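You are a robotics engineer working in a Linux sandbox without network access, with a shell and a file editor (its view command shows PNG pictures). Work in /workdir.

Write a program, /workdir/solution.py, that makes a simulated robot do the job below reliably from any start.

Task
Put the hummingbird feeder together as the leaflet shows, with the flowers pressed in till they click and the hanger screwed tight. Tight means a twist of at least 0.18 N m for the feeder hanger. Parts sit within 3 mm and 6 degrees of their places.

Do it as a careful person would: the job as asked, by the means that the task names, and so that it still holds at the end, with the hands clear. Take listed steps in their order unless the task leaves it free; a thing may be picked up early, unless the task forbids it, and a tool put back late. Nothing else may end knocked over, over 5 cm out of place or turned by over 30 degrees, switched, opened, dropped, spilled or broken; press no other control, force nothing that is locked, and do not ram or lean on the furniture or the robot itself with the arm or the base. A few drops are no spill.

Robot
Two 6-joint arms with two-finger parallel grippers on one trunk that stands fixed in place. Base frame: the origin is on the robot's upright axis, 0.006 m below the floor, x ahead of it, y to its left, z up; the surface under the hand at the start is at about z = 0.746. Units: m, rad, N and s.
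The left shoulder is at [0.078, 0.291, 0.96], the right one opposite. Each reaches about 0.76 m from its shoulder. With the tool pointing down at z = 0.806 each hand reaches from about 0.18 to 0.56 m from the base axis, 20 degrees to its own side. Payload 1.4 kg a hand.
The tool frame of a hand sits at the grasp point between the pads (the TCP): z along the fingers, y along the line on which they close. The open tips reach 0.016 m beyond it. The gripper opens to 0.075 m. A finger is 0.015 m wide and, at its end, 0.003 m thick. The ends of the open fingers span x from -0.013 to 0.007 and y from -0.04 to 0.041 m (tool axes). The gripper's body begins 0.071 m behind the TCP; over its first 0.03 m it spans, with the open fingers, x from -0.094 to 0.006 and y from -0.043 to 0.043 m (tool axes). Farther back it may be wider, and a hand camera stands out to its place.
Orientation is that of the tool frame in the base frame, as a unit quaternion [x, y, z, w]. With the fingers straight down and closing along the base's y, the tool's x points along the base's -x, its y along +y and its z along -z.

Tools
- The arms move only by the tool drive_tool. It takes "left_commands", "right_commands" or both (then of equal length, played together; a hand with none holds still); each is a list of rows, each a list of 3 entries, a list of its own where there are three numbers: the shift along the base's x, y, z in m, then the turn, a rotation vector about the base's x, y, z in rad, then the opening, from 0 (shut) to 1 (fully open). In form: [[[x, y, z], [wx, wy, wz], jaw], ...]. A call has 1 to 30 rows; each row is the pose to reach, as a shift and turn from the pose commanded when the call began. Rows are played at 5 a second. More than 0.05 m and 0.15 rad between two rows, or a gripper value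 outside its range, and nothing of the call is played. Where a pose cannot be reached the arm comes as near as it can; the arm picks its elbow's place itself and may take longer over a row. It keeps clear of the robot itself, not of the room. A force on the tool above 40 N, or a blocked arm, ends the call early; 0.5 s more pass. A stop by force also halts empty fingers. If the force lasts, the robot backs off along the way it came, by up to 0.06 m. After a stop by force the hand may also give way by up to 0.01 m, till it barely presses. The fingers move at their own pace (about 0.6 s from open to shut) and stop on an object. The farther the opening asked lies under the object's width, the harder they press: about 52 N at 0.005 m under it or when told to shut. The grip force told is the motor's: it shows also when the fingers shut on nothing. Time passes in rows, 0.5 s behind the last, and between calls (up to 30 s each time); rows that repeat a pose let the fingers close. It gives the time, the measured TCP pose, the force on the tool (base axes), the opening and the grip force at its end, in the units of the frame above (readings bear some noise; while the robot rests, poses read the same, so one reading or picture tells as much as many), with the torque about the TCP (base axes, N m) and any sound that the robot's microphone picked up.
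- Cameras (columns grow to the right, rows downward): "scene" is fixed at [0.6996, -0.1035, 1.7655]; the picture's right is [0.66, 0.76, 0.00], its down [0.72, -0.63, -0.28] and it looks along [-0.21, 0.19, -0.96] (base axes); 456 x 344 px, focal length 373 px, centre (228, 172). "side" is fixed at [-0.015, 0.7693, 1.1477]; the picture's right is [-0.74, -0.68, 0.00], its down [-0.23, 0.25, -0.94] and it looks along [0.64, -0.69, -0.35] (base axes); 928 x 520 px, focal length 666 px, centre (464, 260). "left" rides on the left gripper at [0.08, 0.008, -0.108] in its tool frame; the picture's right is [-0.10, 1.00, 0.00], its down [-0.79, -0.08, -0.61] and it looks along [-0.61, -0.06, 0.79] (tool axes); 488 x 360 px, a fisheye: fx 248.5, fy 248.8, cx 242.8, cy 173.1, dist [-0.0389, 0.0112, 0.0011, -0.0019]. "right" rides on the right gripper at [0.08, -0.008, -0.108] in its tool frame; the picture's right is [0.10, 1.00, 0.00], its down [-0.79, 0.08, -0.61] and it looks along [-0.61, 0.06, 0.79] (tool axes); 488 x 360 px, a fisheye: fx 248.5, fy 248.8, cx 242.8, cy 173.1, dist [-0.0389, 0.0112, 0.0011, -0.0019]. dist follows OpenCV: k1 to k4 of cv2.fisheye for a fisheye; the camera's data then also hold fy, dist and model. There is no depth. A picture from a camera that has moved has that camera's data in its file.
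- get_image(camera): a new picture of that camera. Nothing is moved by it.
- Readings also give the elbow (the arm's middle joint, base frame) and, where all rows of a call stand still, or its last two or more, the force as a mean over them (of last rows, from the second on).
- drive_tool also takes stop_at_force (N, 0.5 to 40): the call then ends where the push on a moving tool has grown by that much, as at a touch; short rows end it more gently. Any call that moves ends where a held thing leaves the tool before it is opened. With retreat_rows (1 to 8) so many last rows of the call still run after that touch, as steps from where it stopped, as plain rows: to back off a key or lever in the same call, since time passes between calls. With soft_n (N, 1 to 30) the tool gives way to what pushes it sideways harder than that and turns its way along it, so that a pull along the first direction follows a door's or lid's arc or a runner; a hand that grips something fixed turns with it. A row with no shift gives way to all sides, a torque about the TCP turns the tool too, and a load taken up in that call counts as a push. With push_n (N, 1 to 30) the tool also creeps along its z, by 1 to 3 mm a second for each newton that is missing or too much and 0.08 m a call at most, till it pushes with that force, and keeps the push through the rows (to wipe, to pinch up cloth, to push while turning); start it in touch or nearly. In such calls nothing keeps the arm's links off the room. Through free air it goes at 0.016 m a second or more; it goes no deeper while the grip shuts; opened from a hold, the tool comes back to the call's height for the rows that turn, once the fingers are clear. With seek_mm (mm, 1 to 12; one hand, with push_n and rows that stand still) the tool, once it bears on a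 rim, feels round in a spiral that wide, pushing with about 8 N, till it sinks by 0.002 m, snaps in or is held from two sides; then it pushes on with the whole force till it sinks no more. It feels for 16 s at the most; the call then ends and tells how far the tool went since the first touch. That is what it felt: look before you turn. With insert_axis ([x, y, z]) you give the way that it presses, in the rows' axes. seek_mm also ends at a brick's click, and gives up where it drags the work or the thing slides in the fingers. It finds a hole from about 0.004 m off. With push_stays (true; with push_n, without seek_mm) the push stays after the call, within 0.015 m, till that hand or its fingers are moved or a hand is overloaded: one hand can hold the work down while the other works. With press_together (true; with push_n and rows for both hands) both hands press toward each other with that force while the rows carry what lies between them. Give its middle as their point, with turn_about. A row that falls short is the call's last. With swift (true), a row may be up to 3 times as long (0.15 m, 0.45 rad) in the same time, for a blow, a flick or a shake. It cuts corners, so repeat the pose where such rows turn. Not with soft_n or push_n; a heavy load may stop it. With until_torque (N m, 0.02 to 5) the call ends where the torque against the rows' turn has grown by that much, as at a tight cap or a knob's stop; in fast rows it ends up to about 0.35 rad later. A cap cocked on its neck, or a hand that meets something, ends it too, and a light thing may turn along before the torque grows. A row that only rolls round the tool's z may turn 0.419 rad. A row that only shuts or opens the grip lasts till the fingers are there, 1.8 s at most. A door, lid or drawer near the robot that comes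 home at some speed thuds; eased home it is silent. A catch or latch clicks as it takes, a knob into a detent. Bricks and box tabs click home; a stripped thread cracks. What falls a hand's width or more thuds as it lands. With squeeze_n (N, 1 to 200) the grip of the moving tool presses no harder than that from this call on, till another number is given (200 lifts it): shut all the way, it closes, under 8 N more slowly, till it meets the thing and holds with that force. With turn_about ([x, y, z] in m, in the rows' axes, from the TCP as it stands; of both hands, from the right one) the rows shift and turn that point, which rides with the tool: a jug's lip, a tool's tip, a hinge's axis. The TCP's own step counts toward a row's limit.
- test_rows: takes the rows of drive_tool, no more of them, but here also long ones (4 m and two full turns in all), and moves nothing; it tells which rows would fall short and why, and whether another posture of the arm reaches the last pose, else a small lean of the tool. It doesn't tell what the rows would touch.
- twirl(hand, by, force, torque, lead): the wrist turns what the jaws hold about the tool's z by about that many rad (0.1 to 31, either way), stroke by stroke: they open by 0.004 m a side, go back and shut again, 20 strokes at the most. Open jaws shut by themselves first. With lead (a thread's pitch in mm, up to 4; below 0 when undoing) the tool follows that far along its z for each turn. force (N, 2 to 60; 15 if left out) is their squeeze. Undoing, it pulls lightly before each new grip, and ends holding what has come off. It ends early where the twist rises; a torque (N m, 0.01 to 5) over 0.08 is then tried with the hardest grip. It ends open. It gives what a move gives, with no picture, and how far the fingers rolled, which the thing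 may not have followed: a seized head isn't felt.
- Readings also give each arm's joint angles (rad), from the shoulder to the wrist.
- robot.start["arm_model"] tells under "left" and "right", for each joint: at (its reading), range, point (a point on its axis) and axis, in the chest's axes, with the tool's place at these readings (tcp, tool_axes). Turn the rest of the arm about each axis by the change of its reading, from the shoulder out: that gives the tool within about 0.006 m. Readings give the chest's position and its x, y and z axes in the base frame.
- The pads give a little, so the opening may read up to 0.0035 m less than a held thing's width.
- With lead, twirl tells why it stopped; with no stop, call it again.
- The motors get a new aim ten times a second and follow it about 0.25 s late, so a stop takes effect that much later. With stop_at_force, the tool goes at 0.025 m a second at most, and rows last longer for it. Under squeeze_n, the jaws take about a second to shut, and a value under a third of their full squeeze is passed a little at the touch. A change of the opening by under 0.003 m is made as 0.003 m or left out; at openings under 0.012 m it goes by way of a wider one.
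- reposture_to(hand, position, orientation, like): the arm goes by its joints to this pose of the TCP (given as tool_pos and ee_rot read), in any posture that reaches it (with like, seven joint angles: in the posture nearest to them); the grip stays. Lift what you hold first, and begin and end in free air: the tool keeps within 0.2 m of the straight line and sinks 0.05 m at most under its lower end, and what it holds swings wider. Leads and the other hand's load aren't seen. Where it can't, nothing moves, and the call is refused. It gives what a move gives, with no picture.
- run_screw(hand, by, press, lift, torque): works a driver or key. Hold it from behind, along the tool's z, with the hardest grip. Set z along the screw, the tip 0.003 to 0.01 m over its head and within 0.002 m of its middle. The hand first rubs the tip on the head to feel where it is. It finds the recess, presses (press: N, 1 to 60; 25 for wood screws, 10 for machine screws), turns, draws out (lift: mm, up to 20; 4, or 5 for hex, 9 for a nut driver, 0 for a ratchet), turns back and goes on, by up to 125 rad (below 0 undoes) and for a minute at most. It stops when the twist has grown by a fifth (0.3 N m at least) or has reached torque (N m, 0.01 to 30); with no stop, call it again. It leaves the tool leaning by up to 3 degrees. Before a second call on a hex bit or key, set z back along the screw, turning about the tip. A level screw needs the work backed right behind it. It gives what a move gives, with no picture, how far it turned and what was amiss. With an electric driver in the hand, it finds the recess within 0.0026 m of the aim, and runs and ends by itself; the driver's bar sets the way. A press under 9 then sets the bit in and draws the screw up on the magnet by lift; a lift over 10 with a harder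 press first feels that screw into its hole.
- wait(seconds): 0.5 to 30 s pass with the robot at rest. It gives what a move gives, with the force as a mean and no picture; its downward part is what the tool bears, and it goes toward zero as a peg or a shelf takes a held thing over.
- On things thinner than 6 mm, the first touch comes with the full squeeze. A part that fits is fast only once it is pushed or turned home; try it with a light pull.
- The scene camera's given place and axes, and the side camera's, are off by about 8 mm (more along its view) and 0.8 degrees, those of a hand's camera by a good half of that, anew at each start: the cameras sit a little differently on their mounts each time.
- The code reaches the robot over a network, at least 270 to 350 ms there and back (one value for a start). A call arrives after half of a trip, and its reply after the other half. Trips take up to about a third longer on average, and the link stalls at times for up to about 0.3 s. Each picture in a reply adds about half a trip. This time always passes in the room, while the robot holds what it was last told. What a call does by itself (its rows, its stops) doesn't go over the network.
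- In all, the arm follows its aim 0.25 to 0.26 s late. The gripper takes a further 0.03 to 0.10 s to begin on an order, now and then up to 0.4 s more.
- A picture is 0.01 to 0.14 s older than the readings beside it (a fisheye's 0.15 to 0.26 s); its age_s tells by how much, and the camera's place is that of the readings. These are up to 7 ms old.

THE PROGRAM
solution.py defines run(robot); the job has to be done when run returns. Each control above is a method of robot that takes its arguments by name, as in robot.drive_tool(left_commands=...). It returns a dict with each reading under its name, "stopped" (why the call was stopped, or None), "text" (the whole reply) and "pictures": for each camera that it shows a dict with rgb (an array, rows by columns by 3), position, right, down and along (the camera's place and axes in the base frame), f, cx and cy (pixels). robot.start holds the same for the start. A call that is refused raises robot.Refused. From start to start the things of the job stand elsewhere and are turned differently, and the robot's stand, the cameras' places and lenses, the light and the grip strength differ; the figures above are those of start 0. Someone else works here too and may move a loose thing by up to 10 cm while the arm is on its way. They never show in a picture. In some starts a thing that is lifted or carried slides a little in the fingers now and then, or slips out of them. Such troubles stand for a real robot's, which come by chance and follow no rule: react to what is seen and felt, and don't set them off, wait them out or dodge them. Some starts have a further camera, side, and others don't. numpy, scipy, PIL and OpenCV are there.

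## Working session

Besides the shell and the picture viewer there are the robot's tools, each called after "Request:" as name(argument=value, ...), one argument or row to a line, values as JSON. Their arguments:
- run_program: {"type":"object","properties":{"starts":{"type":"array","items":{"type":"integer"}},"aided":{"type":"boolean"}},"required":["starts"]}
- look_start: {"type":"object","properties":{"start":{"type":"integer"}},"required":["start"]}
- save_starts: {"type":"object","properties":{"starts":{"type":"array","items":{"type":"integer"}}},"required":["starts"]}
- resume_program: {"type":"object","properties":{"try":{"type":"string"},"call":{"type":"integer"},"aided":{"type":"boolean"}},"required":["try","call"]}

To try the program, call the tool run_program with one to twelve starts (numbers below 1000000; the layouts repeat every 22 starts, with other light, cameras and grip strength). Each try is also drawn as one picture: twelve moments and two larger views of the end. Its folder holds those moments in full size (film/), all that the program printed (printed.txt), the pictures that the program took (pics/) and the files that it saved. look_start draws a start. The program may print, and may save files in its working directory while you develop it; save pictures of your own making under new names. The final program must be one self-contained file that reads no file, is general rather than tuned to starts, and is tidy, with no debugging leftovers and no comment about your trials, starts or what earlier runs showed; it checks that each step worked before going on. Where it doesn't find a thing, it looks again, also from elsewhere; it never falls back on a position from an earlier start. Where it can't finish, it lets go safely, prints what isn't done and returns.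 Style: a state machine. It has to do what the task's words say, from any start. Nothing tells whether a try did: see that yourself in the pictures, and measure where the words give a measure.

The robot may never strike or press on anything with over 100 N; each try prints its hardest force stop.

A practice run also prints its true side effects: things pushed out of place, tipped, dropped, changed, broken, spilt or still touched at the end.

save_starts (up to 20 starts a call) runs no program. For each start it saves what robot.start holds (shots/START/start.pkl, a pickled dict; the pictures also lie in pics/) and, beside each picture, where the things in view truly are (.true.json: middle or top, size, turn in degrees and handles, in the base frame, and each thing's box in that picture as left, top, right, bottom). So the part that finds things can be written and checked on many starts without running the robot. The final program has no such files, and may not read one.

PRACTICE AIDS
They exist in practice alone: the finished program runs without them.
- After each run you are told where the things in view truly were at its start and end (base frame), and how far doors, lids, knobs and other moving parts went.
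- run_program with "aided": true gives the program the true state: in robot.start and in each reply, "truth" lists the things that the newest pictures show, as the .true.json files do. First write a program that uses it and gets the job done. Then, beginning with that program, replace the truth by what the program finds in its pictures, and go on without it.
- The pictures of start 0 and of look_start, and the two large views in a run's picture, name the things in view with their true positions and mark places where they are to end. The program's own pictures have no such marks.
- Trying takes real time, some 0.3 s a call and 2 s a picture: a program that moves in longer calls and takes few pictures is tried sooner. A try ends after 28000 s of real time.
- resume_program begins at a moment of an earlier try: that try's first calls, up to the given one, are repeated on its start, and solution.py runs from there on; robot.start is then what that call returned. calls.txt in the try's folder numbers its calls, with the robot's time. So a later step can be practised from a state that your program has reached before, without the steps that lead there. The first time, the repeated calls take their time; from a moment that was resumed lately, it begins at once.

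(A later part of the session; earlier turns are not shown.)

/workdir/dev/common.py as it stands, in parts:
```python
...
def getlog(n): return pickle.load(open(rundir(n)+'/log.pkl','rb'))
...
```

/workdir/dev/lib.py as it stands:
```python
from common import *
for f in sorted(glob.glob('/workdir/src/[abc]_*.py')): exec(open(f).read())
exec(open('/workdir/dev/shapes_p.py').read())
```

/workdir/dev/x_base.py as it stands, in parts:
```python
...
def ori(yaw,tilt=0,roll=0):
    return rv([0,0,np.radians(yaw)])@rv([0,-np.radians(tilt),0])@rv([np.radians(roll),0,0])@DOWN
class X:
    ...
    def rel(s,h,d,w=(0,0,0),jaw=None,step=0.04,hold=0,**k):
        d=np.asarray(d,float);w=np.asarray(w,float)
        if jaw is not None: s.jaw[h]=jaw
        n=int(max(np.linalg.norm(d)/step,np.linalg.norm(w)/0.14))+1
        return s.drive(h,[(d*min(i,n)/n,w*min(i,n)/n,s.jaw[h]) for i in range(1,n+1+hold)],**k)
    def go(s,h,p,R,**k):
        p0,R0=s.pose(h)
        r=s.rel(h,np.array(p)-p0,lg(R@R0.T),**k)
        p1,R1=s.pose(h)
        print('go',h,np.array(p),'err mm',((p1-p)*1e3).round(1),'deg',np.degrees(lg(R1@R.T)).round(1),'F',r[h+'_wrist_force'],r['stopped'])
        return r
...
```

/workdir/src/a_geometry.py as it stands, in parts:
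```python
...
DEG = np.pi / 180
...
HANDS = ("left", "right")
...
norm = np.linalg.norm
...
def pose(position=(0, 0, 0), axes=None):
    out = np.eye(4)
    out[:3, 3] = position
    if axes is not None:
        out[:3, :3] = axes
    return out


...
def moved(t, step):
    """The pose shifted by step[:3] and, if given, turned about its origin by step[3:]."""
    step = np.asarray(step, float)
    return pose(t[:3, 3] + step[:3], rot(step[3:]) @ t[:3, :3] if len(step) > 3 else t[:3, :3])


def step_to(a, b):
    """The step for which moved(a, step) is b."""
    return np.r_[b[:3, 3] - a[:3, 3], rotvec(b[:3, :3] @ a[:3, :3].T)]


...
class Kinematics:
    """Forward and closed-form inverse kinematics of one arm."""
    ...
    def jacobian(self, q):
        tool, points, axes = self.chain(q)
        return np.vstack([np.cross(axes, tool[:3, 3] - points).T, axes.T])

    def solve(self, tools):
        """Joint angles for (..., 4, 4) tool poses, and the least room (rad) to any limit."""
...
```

View /workdir/dev/a.png

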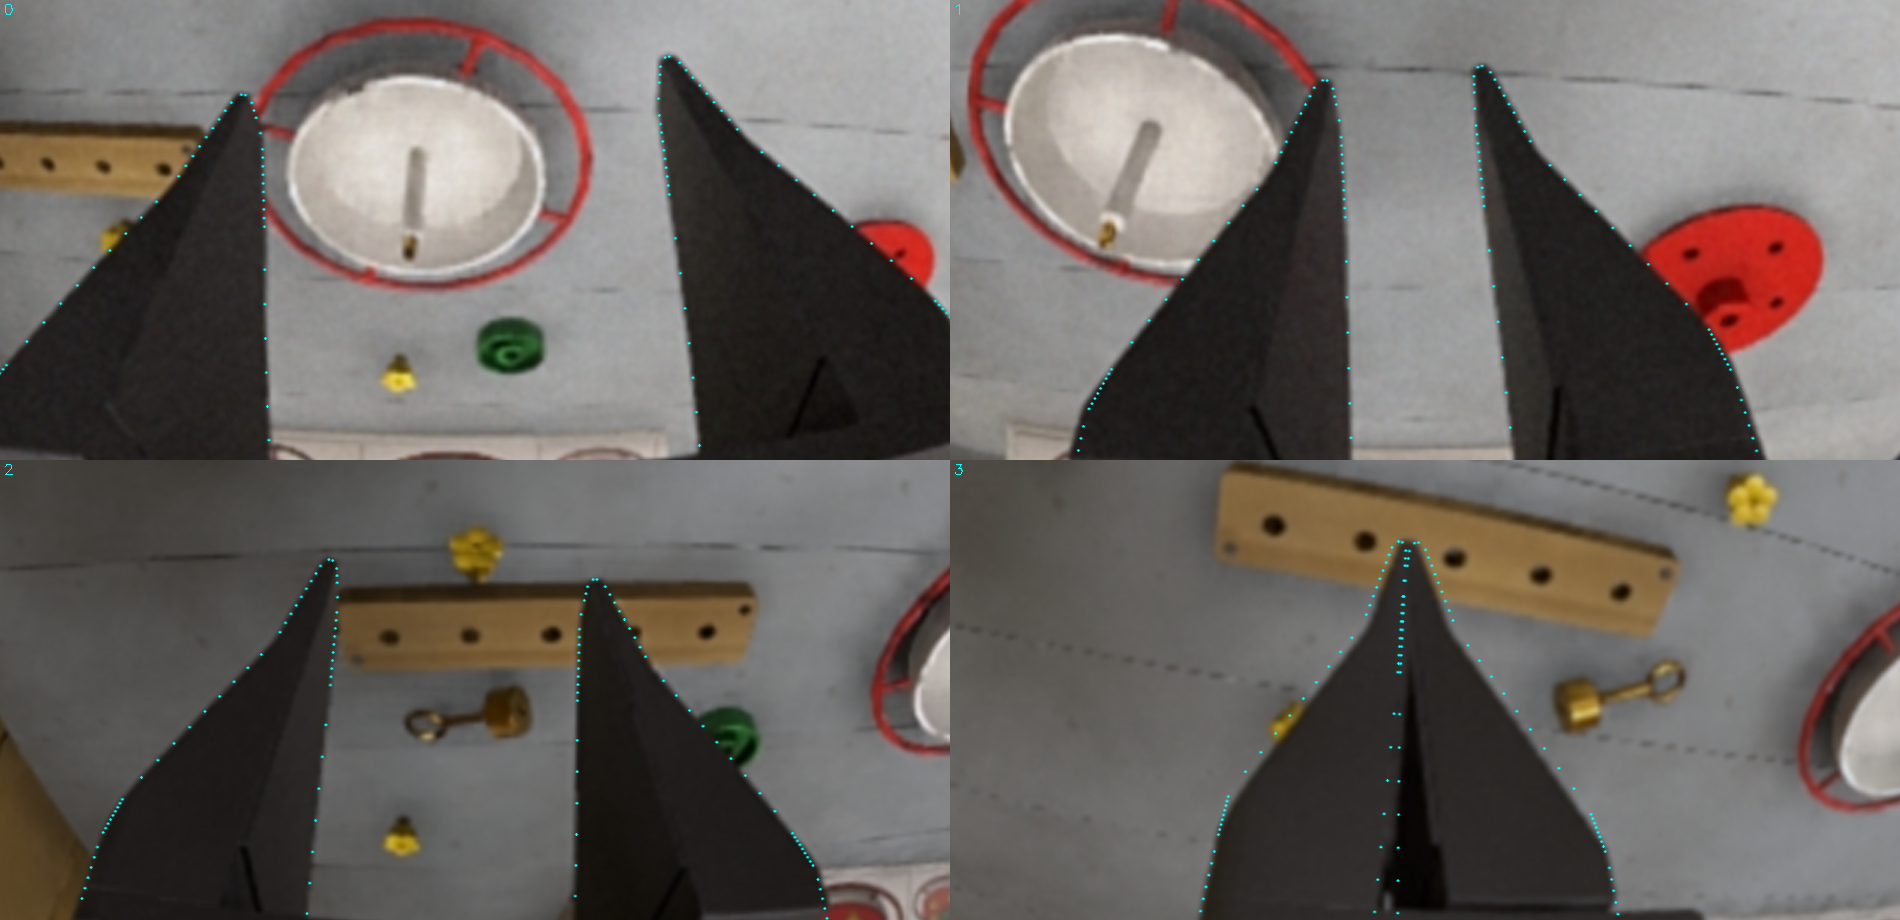

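```bash
cd /workdir/dev; cat > trk.py <<'E'
from lib import *
def rd(l,h): return pose(l[h+'_tool_pos'],Rotation.from_quat(l[h+'_ee_rot']).as_matrix())
for s in (1,11,16,21):
    L=getlog(f'004_start{s}'); st=L[0]['reply']
    for h in HANDS:
        K=Kinematics(st,h); C=rd(st,h); E=[];DQ=[];DC=[];FF=[];qp=K.solve(C)[0];qcp=qp;sm=[]
        for l in L:
            if l['tag']=='drive' and l['h']==h:
                d,w,_=l['rows'][-1]; C=moved(C,np.r_[d,w]); q=K.solve(rd(l['reply'],h))[0]; qc=K.solve(C)[0]
                if norm(d)>0:
                    E.append(q-qc);DQ.append(q-qp);DC.append(qc-qcp);sm.append(norm(d)<0.015); FF.append(K.jacobian(q).T@np.r_[l['reply'][h+'_wrist_force'],l['reply'][h+'_moment']])
                qp=q;qcp=qc
        E=np.array(E)*1e3;DQ=np.array(DQ)*1e3;DC=np.array(DC)*1e3;sm=np.array(sm);FF=np.array(FF)
        print(s,h,'pos',np.array([E[DQ[:,j]>50,j].mean() for j in range(6)]).round(1),'neg',np.array([E[DQ[:,j]<-50,j].mean() for j in range(6)]).round(1),'sd',np.array([E[DQ[:,j]>50,j].std() for j in range(6)]).round(1))
        print('    tau/err',np.array([np.polyfit(E[:,j]/1e3,FF[:,j],1)[0] for j in range(6)]).round(1))
        if s==1 and h=='left':
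            for i in range(5,16): print(int(sm[i]),DC[i].round(0),E[i].round(1),FF[i].round(2))
E
python3 trk.py
```

```text
1 left pos [-1.4 -5.5 -2.8 -1.8 -2.7 -5.1] neg [1.  4.2 4.1 2.  2.5 3.2] sd [2.1 3.  4.2 5.6 2.7 2.6]
    tau/err [ 7.1 -6.7 23.9 -2.5  0.9  1.7]
0 [ -244.   680. -1063.   233.  -273. -2433.] [ 0.8 -2.8  0.1  0.2 -1.1 -1.4] [ 0.27  0.22  0.22  0.12 -0.06  0.04]
0 [ 176. -253.  393.  -94.  444.  577.] [-1.7  6.5 -2.7 -6.5 -1.4 -6.7] [-0.52 -0.1  -0.34 -0.34  0.2  -0.09]
1 [  3. -36.  48. -28. -24.  -6.] [-2.5  6.9 -5.   5.1  5.1 -2.4] [ 0.01 -0.13 -0.14 -0.06  0.02  0.02]
1 [  3. -18.  23. -29.  -4.  -7.] [ -0.8  14.9 -13.9  16.6   6.1   3.6] [-0.07  0.12  0.3   0.24  0.    0.04]
0 [ 312.   -7.  155. -266.  399.  -70.] [ 1.  -6.  -6.   7.7 -4.5  2.3] [-0.05 -0.34 -0.25 -0.07  0.06 -0.  ]
0 [-620. -627.  691. -127. -508.    6.] [ 2.6  5.3 -5.4 -3.7  8.3  4.7] [ 0.03 -0.04 -0.27 -0.21  0.01 -0.02]
0 [  463.  1200. -1431.   523.  -250.  1821.] [ -2.5  -2.6 -16.9   8.1   5.4  -5.4] [-0.28 -0.2  -0.05  0.08  0.03 -0.02]
0 [ 277. -905. 1323. -718.  319.  -14.] [ 0.4  6.1 -2.5 -1.  -5.2  0.3] [ 0.13  0.21  0.   -0.09 -0.07  0.04]
0 [133. -44.  60. -39. 158. -31.] [-4.   3.6 -1.7  2.7 -2.   1.3] [-0.11  0.13 -0.3  -0.26  0.1   0.03]
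0 [ 22. -22. -18.   8.  12.  47.] [-4.2  5.   5.6 -0.4 -7.1 -4.2] [-0.24 -0.1  -0.1  -0.05  0.09 -0.  ]
1 [ 30.  15. -37.  27.  34.  11.] [-6.1 -8.1  6.3 -6.1 -6.6 -7.1] [ 0.25  0.41  1.03  0.62 -0.11 -0.11]
1 right pos [-2.2 -5.4  0.2 -4.2 -3.7 -4.6] neg [ 2.   0.5  4.  -0.2  4.4  3.4] sd [1.9 5.  7.1 4.6 4.3 3. ]
    tau/err [  7.7  -8.4  23.2 -12.5   3.6   0.9]
11 left pos [-1.1 -5.6 -1.1 -3.2 -3.5 -4. ] neg [2.  2.3 4.1 1.4 3.9 2.5] sd [1.7 4.6 4.2 6.1 2.5 2.4]
    tau/err [ 8.  -5.1 13.  -3.8  3.8  1.4]
11 right pos [-2.2 -5.3 -1.  -4.8 -2.  -2.5] neg [2.9 1.9 5.9 1.1 5.3 4. ] sd [1.7 5.1 6.8 5.5 2.9 2.2]
    tau/err [  3.6  -5.7  26.7 -16.3   0.5   2.6]
16 left pos [-2.3 -7.1  2.6 -5.4 -3.4 -3.6] neg [ 1.8  0.6  8.6 -3.1  4.   3.8] sd [2.1 6.2 6.7 5.7 2.7 2.9]
    tau/err [ -5.2  -4.   23.7 -12.9   3.    1.9]
16 right pos [ -6.  -16.2   0.1  -3.4 -16.9 -12.3] neg [-2.9  2.8 12.4 -7.2 -3.9 -6.6] sd [ 8.4 20.9 24.3 33.6 17.3 13.5]
    tau/err [ 0.3 -1.8  3.9 -3.3 -0.3  0.7]
21 left pos [-2.  -7.  -0.8 -4.3 -2.8 -4.1] neg [ 2.3  3.1  7.  -1.   2.6  2.3] sd [2.4 6.9 6.8 6.5 3.6 2.7]
    tau/err [  6.  -12.6  17.6  -5.4  -2.    1.8]
21 right pos [-0.7 -6.1  1.7  0.7 -2.8 -2.2] neg [11.2  0.5  4.9 -1.   2.7  3.4] sd [ 3.1  5.3  9.8 19.   3.6  4.3]
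    tau/err [10.  -7.  13.   4.1 11.7 -2.1]
```

```bash
cd /workdir; cat src/a_geometry.py dev/x_base.py - > solution.py <<'E'
def run(robot):
    x=X(robot); h='left'; K=Kinematics(robot.start,h)
    T={t['name']:np.array(t['centre']) for t in robot.start['truth']}
    z0=T['feeder dish'][2]-0.0405
    out=open('o.txt','w')
    def show(tag,G):
        e=step_to(G,pose(*x.pose(h))); print(tag,x.last['t'],(e[:3]*1e3).round(1),(e[3:]/DEG).round(1),x.last[h+'_wrist_force'],x.last['stopped'] or '',file=out)
    for p,R in (([0.33,0.3,0.85],ori(0,10)),([0.6,0.3,0.87],ori(0,35)),([0.35,0.1,0.88],ori(-30,15))):
        G=pose(p,R); x.go(h,p,R); show('go',G)
        for i in range(2): x.last=robot.wait(seconds=0.5); show(' wait',G)
        for i in range(4):
            st=step_to(pose(*x.pose(h)),G); x.rel(h,st[:3],st[3:]); show(' fix',G)
        for i in range(4): x.rel(h,[0,0,-0.002]); G=moved(G,[0,0,-0.002]); show(' dn2',G)
        x.rel(h,[0,0,-0.015],step=0.002); G=moved(G,[0,0,-0.015]); show(' dn15',G)
        for d in ([0.001,0,0],[0.001,0,0],[-0.001,0,0],[0,0.001,0],[0,0.001,0],[0,-0.001,0]): x.rel(h,d); G=moved(G,d); show(' '+str(d),G)
    G=pose([0.33,0.3,z0+0.05],ori(0,10)); x.go(h,G[:3,3],G[:3,:3],jaw=0.1); show('go',G)
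    r=x.rel(h,[0,0,-0.06],step=0.003,stop_at_force=4); show('touch',G); print(r['text'],file=out)
    for i in range(6): x.rel(h,[0,0,-0.003]); show(' press',G)
    x.rel(h,[0,0,0.02]); show('up',G)
    r=x.rel(h,[0,0,0],hold=12,push_n=20); show('push',G); print([l for l in r['text'].split('\n') if 'right' not in l and 'chest' not in l],file=out)
    x.last=robot.wait(seconds=0.5); show(' wait',G)
    x.rel(h,[0,0,0.002]); show('up',G)
    r=x.rel(h,[0,0,0],hold=2,push_n=15,seek_mm=3,insert_axis=[0,0,-1]); show('seek',G); print([l for l in r['text'].split('\n') if 'right' not in l and 'chest' not in l],file=out)
    x.last=robot.wait(seconds=0.5); show(' wait',G)
    x.rel(h,[0,0,0.05]); show('up',G)
    out.close()
E
sed -i "s/^        print('go',h/        if 0: print('go',h/" solution.py
```

```text
(no output)
```

Request:
run_program(
  starts=[1],
  aided=true,
)

```text
start 1: the program ran to its end; ended at 102 s after 69 calls; force stops 0; side effects: none; picture: runs/005_start1/film.png
truly, at the start (base frame, m): feeder dish middle [0.477, 0.077, 0.772], turned -88.0 degrees; feeder cover middle [0.49, 0.303, 0.747], turned -60.0 degrees; ant guard middle [0.425, -0.314, 0.74], turned -163.0 degrees; feeder flower middle [0.697, -0.206, 0.743], turned -32.0 degrees; feeder flower middle [0.57, -0.054, 0.743], turned -128.0 degrees; feeder flower middle [0.645, -0.03, 0.743], turned 26.0 degrees; feeder flower middle [0.65, -0.097, 0.743], turned 143.0 degrees; feeder flower middle [0.384, -0.239, 0.743], turned -129.0 degrees; feeder hanger middle [0.405, -0.104, 0.741], turned -45.0 degrees
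truly, at the end (base frame, m): feeder dish middle [0.477, 0.077, 0.772], turned -88.0 degrees; feeder cover middle [0.49, 0.303, 0.747], turned -60.0 degrees; ant guard middle [0.425, -0.314, 0.74], turned -163.0 degrees; feeder flower middle [0.697, -0.206, 0.743], turned -32.0 degrees; feeder flower middle [0.57, -0.054, 0.743], turned -128.0 degrees; feeder flower middle [0.645, -0.03, 0.743], turned 26.0 degrees; feeder flower middle [0.65, -0.097, 0.743], turned 143.0 degrees; feeder flower middle [0.384, -0.239, 0.743], turned -129.0 degrees; feeder hanger middle [0.405, -0.104, 0.741], turned -45.0 degrees
```

```bash
cd /workdir; cat $(ls -d runs/* | tail -1)/o.txt | tr -s ' '
```

```text
go 1.9 [1.7 0.7 0.2] [0.3 0. 0.1] [-0.2, -0.2, 1.2] 
 wait 3.2 [1.7 0.9 0.3] [0.3 0. 0.1] [0.2, 0.2, -0.1] 
 wait 4.5 [1.7 0.9 0.3] [0.3 0. 0.1] [0.7, -0.7, 0.8] 
 fix 5.5 [-2.3 -0.3 -1.4] [-0.1 0.2 -0.1] [-0.1, 0.3, 0.2] 
 fix 6.5 [-1.1 -0.2 -0.3] [-0.1 0.2 -0.1] [0.0, -0.1, -0.3] 
 fix 7.5 [ 0.1 -0.4 0.2] [ 0. 0. -0.1] [0.0, 0.3, -0.7] 
 fix 8.5 [ 0.3 -0.1 0.2] [ 0. -0.1 -0.1] [0.6, 0.0, -0.3] 
 dn2 9.5 [ 1.9 -0.5 1.9] [ 0. -0.4 -0.1] [1.6, 1.0, 1.0] 
 dn2 10.5 [ 2.6 -0.3 3. ] [ 0. -0.7 -0.1] [-0.4, 0.2, 1.2] 
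 dn2 11.5 [ 2.7 -0.6 2.4] [ 0. -0.6 -0.2] [1.5, 0.6, 0.0] 
 dn2 12.5 [ 2.7 -0.4 2.5] [ 0. -0.6 -0.1] [-0.6, 0.1, -0.3] 
 dn15 14.9 [ 2. -0.3 3.2] [ 0. -0.7 -0.1] [0.3, 0.0, 0.6] 
 [0.001, 0, 0] 15.9 [ 0.9 -0.9 2. ] [ 0. -0.4 -0.2] [-1.1, -0.1, -0.1] 
 [0.001, 0, 0] 16.9 [-0.1 0. 2.1] [ 0. -0.6 -0.1] [-0.2, 0.1, -0.2] 
 [-0.001, 0, 0] 17.9 [0.9 0. 2.1] [ 0. -0.6 -0.1] [0.4, -0.5, 0.2] 
 [0, 0.001, 0] 18.9 [ 1.2 -0.6 2. ] [ 0. -0.4 0. ] [-0.8, 0.4, 0.0] 
 [0, 0.001, 0] 19.9 [ 1.1 -1.3 2. ] [ 0. -0.4 0. ] [0.5, 0.1, -1.1] 
 [0, -0.001, 0] 20.9 [ 1.1 -0.3 1.9] [ 0. -0.4 0. ] [0.2, 0.1, -0.5] 
go 23.1 [-2.1 0. 0.4] [-0. -0.2 0.1] [-1.4, -0.1, -0.3] 
 wait 24.3 [-1.2 0.2 0.8] [-0.1 -0.2 0.1] [0.5, -1.0, 0.3] 
 wait 25.6 [-1.2 0.2 0.8] [-0.1 -0.2 0.1] [-0.5, -0.3, -0.6] 
 fix 26.6 [-0.1 -0.4 -0.5] [-0.1 -0.2 0.1] [-2.1, -0.8, 0.2] 
 fix 27.6 [1.5 0.4 0.8] [ 0.1 -0.2 0.1] [-1.0, 0.0, -0.1] 
 fix 28.6 [ 0.5 0.2 -0.1] [-0.2 0.3 -0.2] [-2.0, -0.1, -0.3] 
 fix 29.6 [ 0.7 -0.5 -0.1] [-0.1 0.1 -0.1] [1.3, 0.0, 0.3] 
 dn2 30.7 [ 0. -0.7 -0.7] [-0.1 0.2 -0.1] [-0.3, 0.4, 0.5] 
 dn2 31.7 [0.1 0.1 1.2] [-0.1 0.1 -0. ] [-0.5, -1.3, 1.2] 
 dn2 32.7 [0.3 0.3 2.2] [-0.1 -0. -0. ] [1.0, -0.6, -0.1] 
 dn2 33.7 [ 0.6 -0.4 2.4] [-0.1 -0. -0.1] [0.0, 0.3, 0.8] 
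 dn15 36.1 [ 1.4 -0.3 3.4] [ 0. -0. -0.1] [-0.1, 0.5, 0.4] 
 [0.001, 0, 0] 37.1 [-0.2 -0.2 1. ] [ 0. 0.2 -0.1] [-0.3, -0.6, -1.0] 
 [0.001, 0, 0] 38.1 [-0.4 -0.7 0.4] [ 0. 0.2 -0.1] [-1.4, 0.6, 1.0] 
 [-0.001, 0, 0] 39.1 [0.6 0.1 1.1] [ 0. 0.1 -0.1] [0.8, -1.0, -0.4] 
 [0, 0.001, 0] 40.1 [ 0.4 -0.6 1. ] [ 0. 0.1 -0.1] [0.6, -0.3, 0.7] 
 [0, 0.001, 0] 41.1 [ 0.5 -0.8 1. ] [0. 0.1 0. ] [0.3, -0.2, 0.4] 
 [0, -0.001, 0] 42.1 [0.5 0.6 0.9] [0.1 0.1 0. ] [-1.2, 0.0, -0.4] 
go 44.7 [ 0.9 -2.3 -4.5] [-0.2 -0.2 -0.3] [1.0, -1.1, 0.2] 
 wait 46.0 [ 0.9 -2.2 -4.8] [-0.1 -0.2 -0.4] [-0.6, -1.0, -0.3] 
 wait 47.3 [ 0.9 -2.2 -4.8] [-0.1 -0.2 -0.4] [0.5, -0.1, 0.5] 
 fix 48.4 [-3.1 0.3 -0.5] [ 0.4 0.6 -0.1] [1.2, 0.1, 0.0] 
 fix 49.4 [-0.2 0.8 0.9] [0. 0.2 0.3] [0.0, -0.6, -0.1] 
 fix 50.4 [0.7 0. 0.4] [-0.2 -0.3 0.2] [-2.0, 0.3, -0.2] 
 fix 51.4 [1. 1. 1.4] [ 0.1 -0.4 0.2] [0.8, -0.8, -0.9] 
 dn2 52.5 [0.7 0. 2.7] [-0. -0.4 0.1] [0.2, 0.3, -0.1] 
 dn2 53.5 [ 1.1 -0.1 4.1] [-0.1 -0.6 0.2] [0.6, 0.2, -1.1] 
 dn2 54.5 [1.2 0.4 3.3] [-0.1 -0.4 0.2] [-0.2, -0.1, 0.9] 
 dn2 55.5 [1.2 0.5 3.8] [-0.1 -0.4 0.2] [1.3, -0.8, -0.3] 
 dn15 57.9 [ 1.3 -0.5 4. ] [-0.1 -0.6 0.2] [0.1, -0.4, 0.2] 
 [0.001, 0, 0] 58.9 [0.6 0.1 3.4] [-0. -0.3 0.3] [-1.1, 1.5, -0.2] 
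 [0.001, 0, 0] 59.9 [-0.3 0.7 1.9] [ 0.1 -0.1 0.2] [-1.1, 0.1, 0.1] 
 [-0.001, 0, 0] 60.9 [0.5 0.4 1.8] [ 0.1 -0.3 0.1] [-0.3, 0.0, 1.0] 
 [0, 0.001, 0] 61.9 [ 1. -0.3 1.9] [ 0. -0.2 0.1] [-0.2, 0.4, 0.1] 
 [0, 0.001, 0] 63.0 [ 0.9 -1.4 1.9] [ 0.1 -0.3 0.1] [0.0, -0.5, 0.7] 
 [0, -0.001, 0] 63.9 [ 0.9 -0.4 1.9] [ 0.1 -0.3 0.1] [0.6, -1.0, 0.3] 
go 66.1 [0.2 1.5 1. ] [ 0.2 -0.3 0.1] [0.1, -0.7, 0.4] 
touch 69.9 [ -0.1 1.5 -35.3] [ 0.2 0. -0.1] [-0.5, 0.4, 0.0] stopped in row 15 (left hand): the force on the tool changed by as much as was asked; the commanded pose now lies on the row's line, as far along as the tool got
t: 69.9
left_tool_pos: [0.3299, 0.3015, 0.7462]
left_ee_rot: [0.001, 0.996, 0.002, 0.087]
left_wrist_force: [-0.5, 0.4, 0.0]
left_moment: [0.01, 0.0, 0.01]
left_grip_width: 0.0084
left_grasp_force: 0.1
left_joint angles: [-0.003, 0.431, 0.0, 2.356, 0.18, 1.574, -0.005]
left_elbow: [0.1911, 0.3, 1.1999]
right_tool_pos: [0.3273, -0.2203, 0.9758]
right_ee_rot: [0.001, 1.0, 0.004, -0.002]
right_wrist_force: [0.2, -0.2, 0.2]
right_moment: [-0.01, 0.01, -0.01]
right_grip_width: 0.075
right_grasp_force: 0.0
right_joint angles: [0.246, 0.188, 0.0, 1.635, 1.318, 1.564, 0.248]
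right_elbow: [0.1272, -0.2831, 1.219]
left joints allow a turn about the tool's z of: [2.094, -2.094]
chest position: [-0.0001, 0.0001, 0.9599]
chest axes: [[1.0, 0.0, 0.0], [0.0, 1.0, 0.0], [0.0, 0.0, 1.0]]
stopped in row 15 (left hand): the force on the tool changed by as much as was asked; the commanded pose now lies on the row's line, as far along as the tool got
 press 70.9 [ 0. 1.2 -35.5] [ 0.2 0. -0.2] [-1.0, -0.6, 1.4] 
 press 71.9 [ 0. 1.3 -35.7] [ 0.2 0. -0.1] [-0.8, 0.0, 5.9] 
 press 72.9 [ 0. 1.8 -35.8] [ 0.2 0. -0.1] [-2.5, 0.0, 10.2] 
 press 73.9 [ 0. 1.8 -35.7] [ 0.2 0. -0.1] [-3.4, 0.4, 16.0] 
 press 74.9 [ 0. 1.9 -35.8] [ 0.2 0.1 -0.1] [-2.7, 1.2, 19.5] 
 press 75.9 [ 0. 1.7 -35.9] [ 0.2 0.1 -0.1] [-4.0, 0.8, 21.5] 
up 76.9 [ -1.2 2. -35.1] [0.2 0.4 0. ] [0.2, -0.8, -0.7] 
push 80.3 [ 0. 1.9 -35.8] [ 0.2 0.7 -0.1] [-4.4, 0.2, 19.8] 
['t: 80.3', 'left_tool_pos: [0.33, 0.3019, 0.7457]', 'left_ee_rot: [0.001, 0.997, 0.002, 0.081]', 'left_wrist_force: [-4.4, 0.2, 19.8]', 'left_mean force: [-3.65, 0.32, 17.29]', 'left_moment: [0.09, 0.06, 0.01]', 'left_grip_width: 0.0084', 'left_grasp_force: 0.0', 'left_joint angles: [-0.003, 0.442, 0.0, 2.344, 0.192, 1.574, -0.005]', 'left_elbow: [0.193, 0.2999, 1.1988]', "left joints allow a turn about the tool's z of: [2.094, -2.094]"]
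 wait 81.6 [ 0. 1.9 -35.8] [ 0.2 0.7 -0.1] [-3.3, 1.0, 19.9] 
up 82.6 [ 0. 1.4 -35.7] [ 0.2 0.7 -0.2] [-2.7, 0.6, 16.9] 
seek 99.6 [ -0.2 1.9 -35.4] [ 0.2 -0.4 -1. ] [-0.4, -0.7, 7.6] 
['t: 99.6', 'left_tool_pos: [0.3298, 0.3019, 0.7461]', 'left_ee_rot: [0.009, 0.996, 0.001, 0.091]', 'left_wrist_force: [-0.4, -0.7, 7.6]', 'left_mean force: [-1.71, -0.01, 9.27]', 'left_moment: [0.08, 0.05, 0.06]', 'left_grip_width: 0.0084', 'left_grasp_force: 0.1', 'left_joint angles: [-0.003, 0.428, 0.0, 2.365, 0.166, 1.569, -0.023]', 'left_elbow: [0.19, 0.3009, 1.2]', "left joints allow a turn about the tool's z of: [2.094, -2.094]", 'the left tool went since the first touch: [-0.0001, 0.0, 0.0001]']
 wait 100.9 [ -0.3 2.2 -35.5] [ 0.1 -0.4 -1. ] [-0.7, -0.4, 8.4] 
up 102.1 [-4.5 2.4 6.3] [ 0. -0.2 -0.5] [-1.2, -0.1, -0.7] 
```

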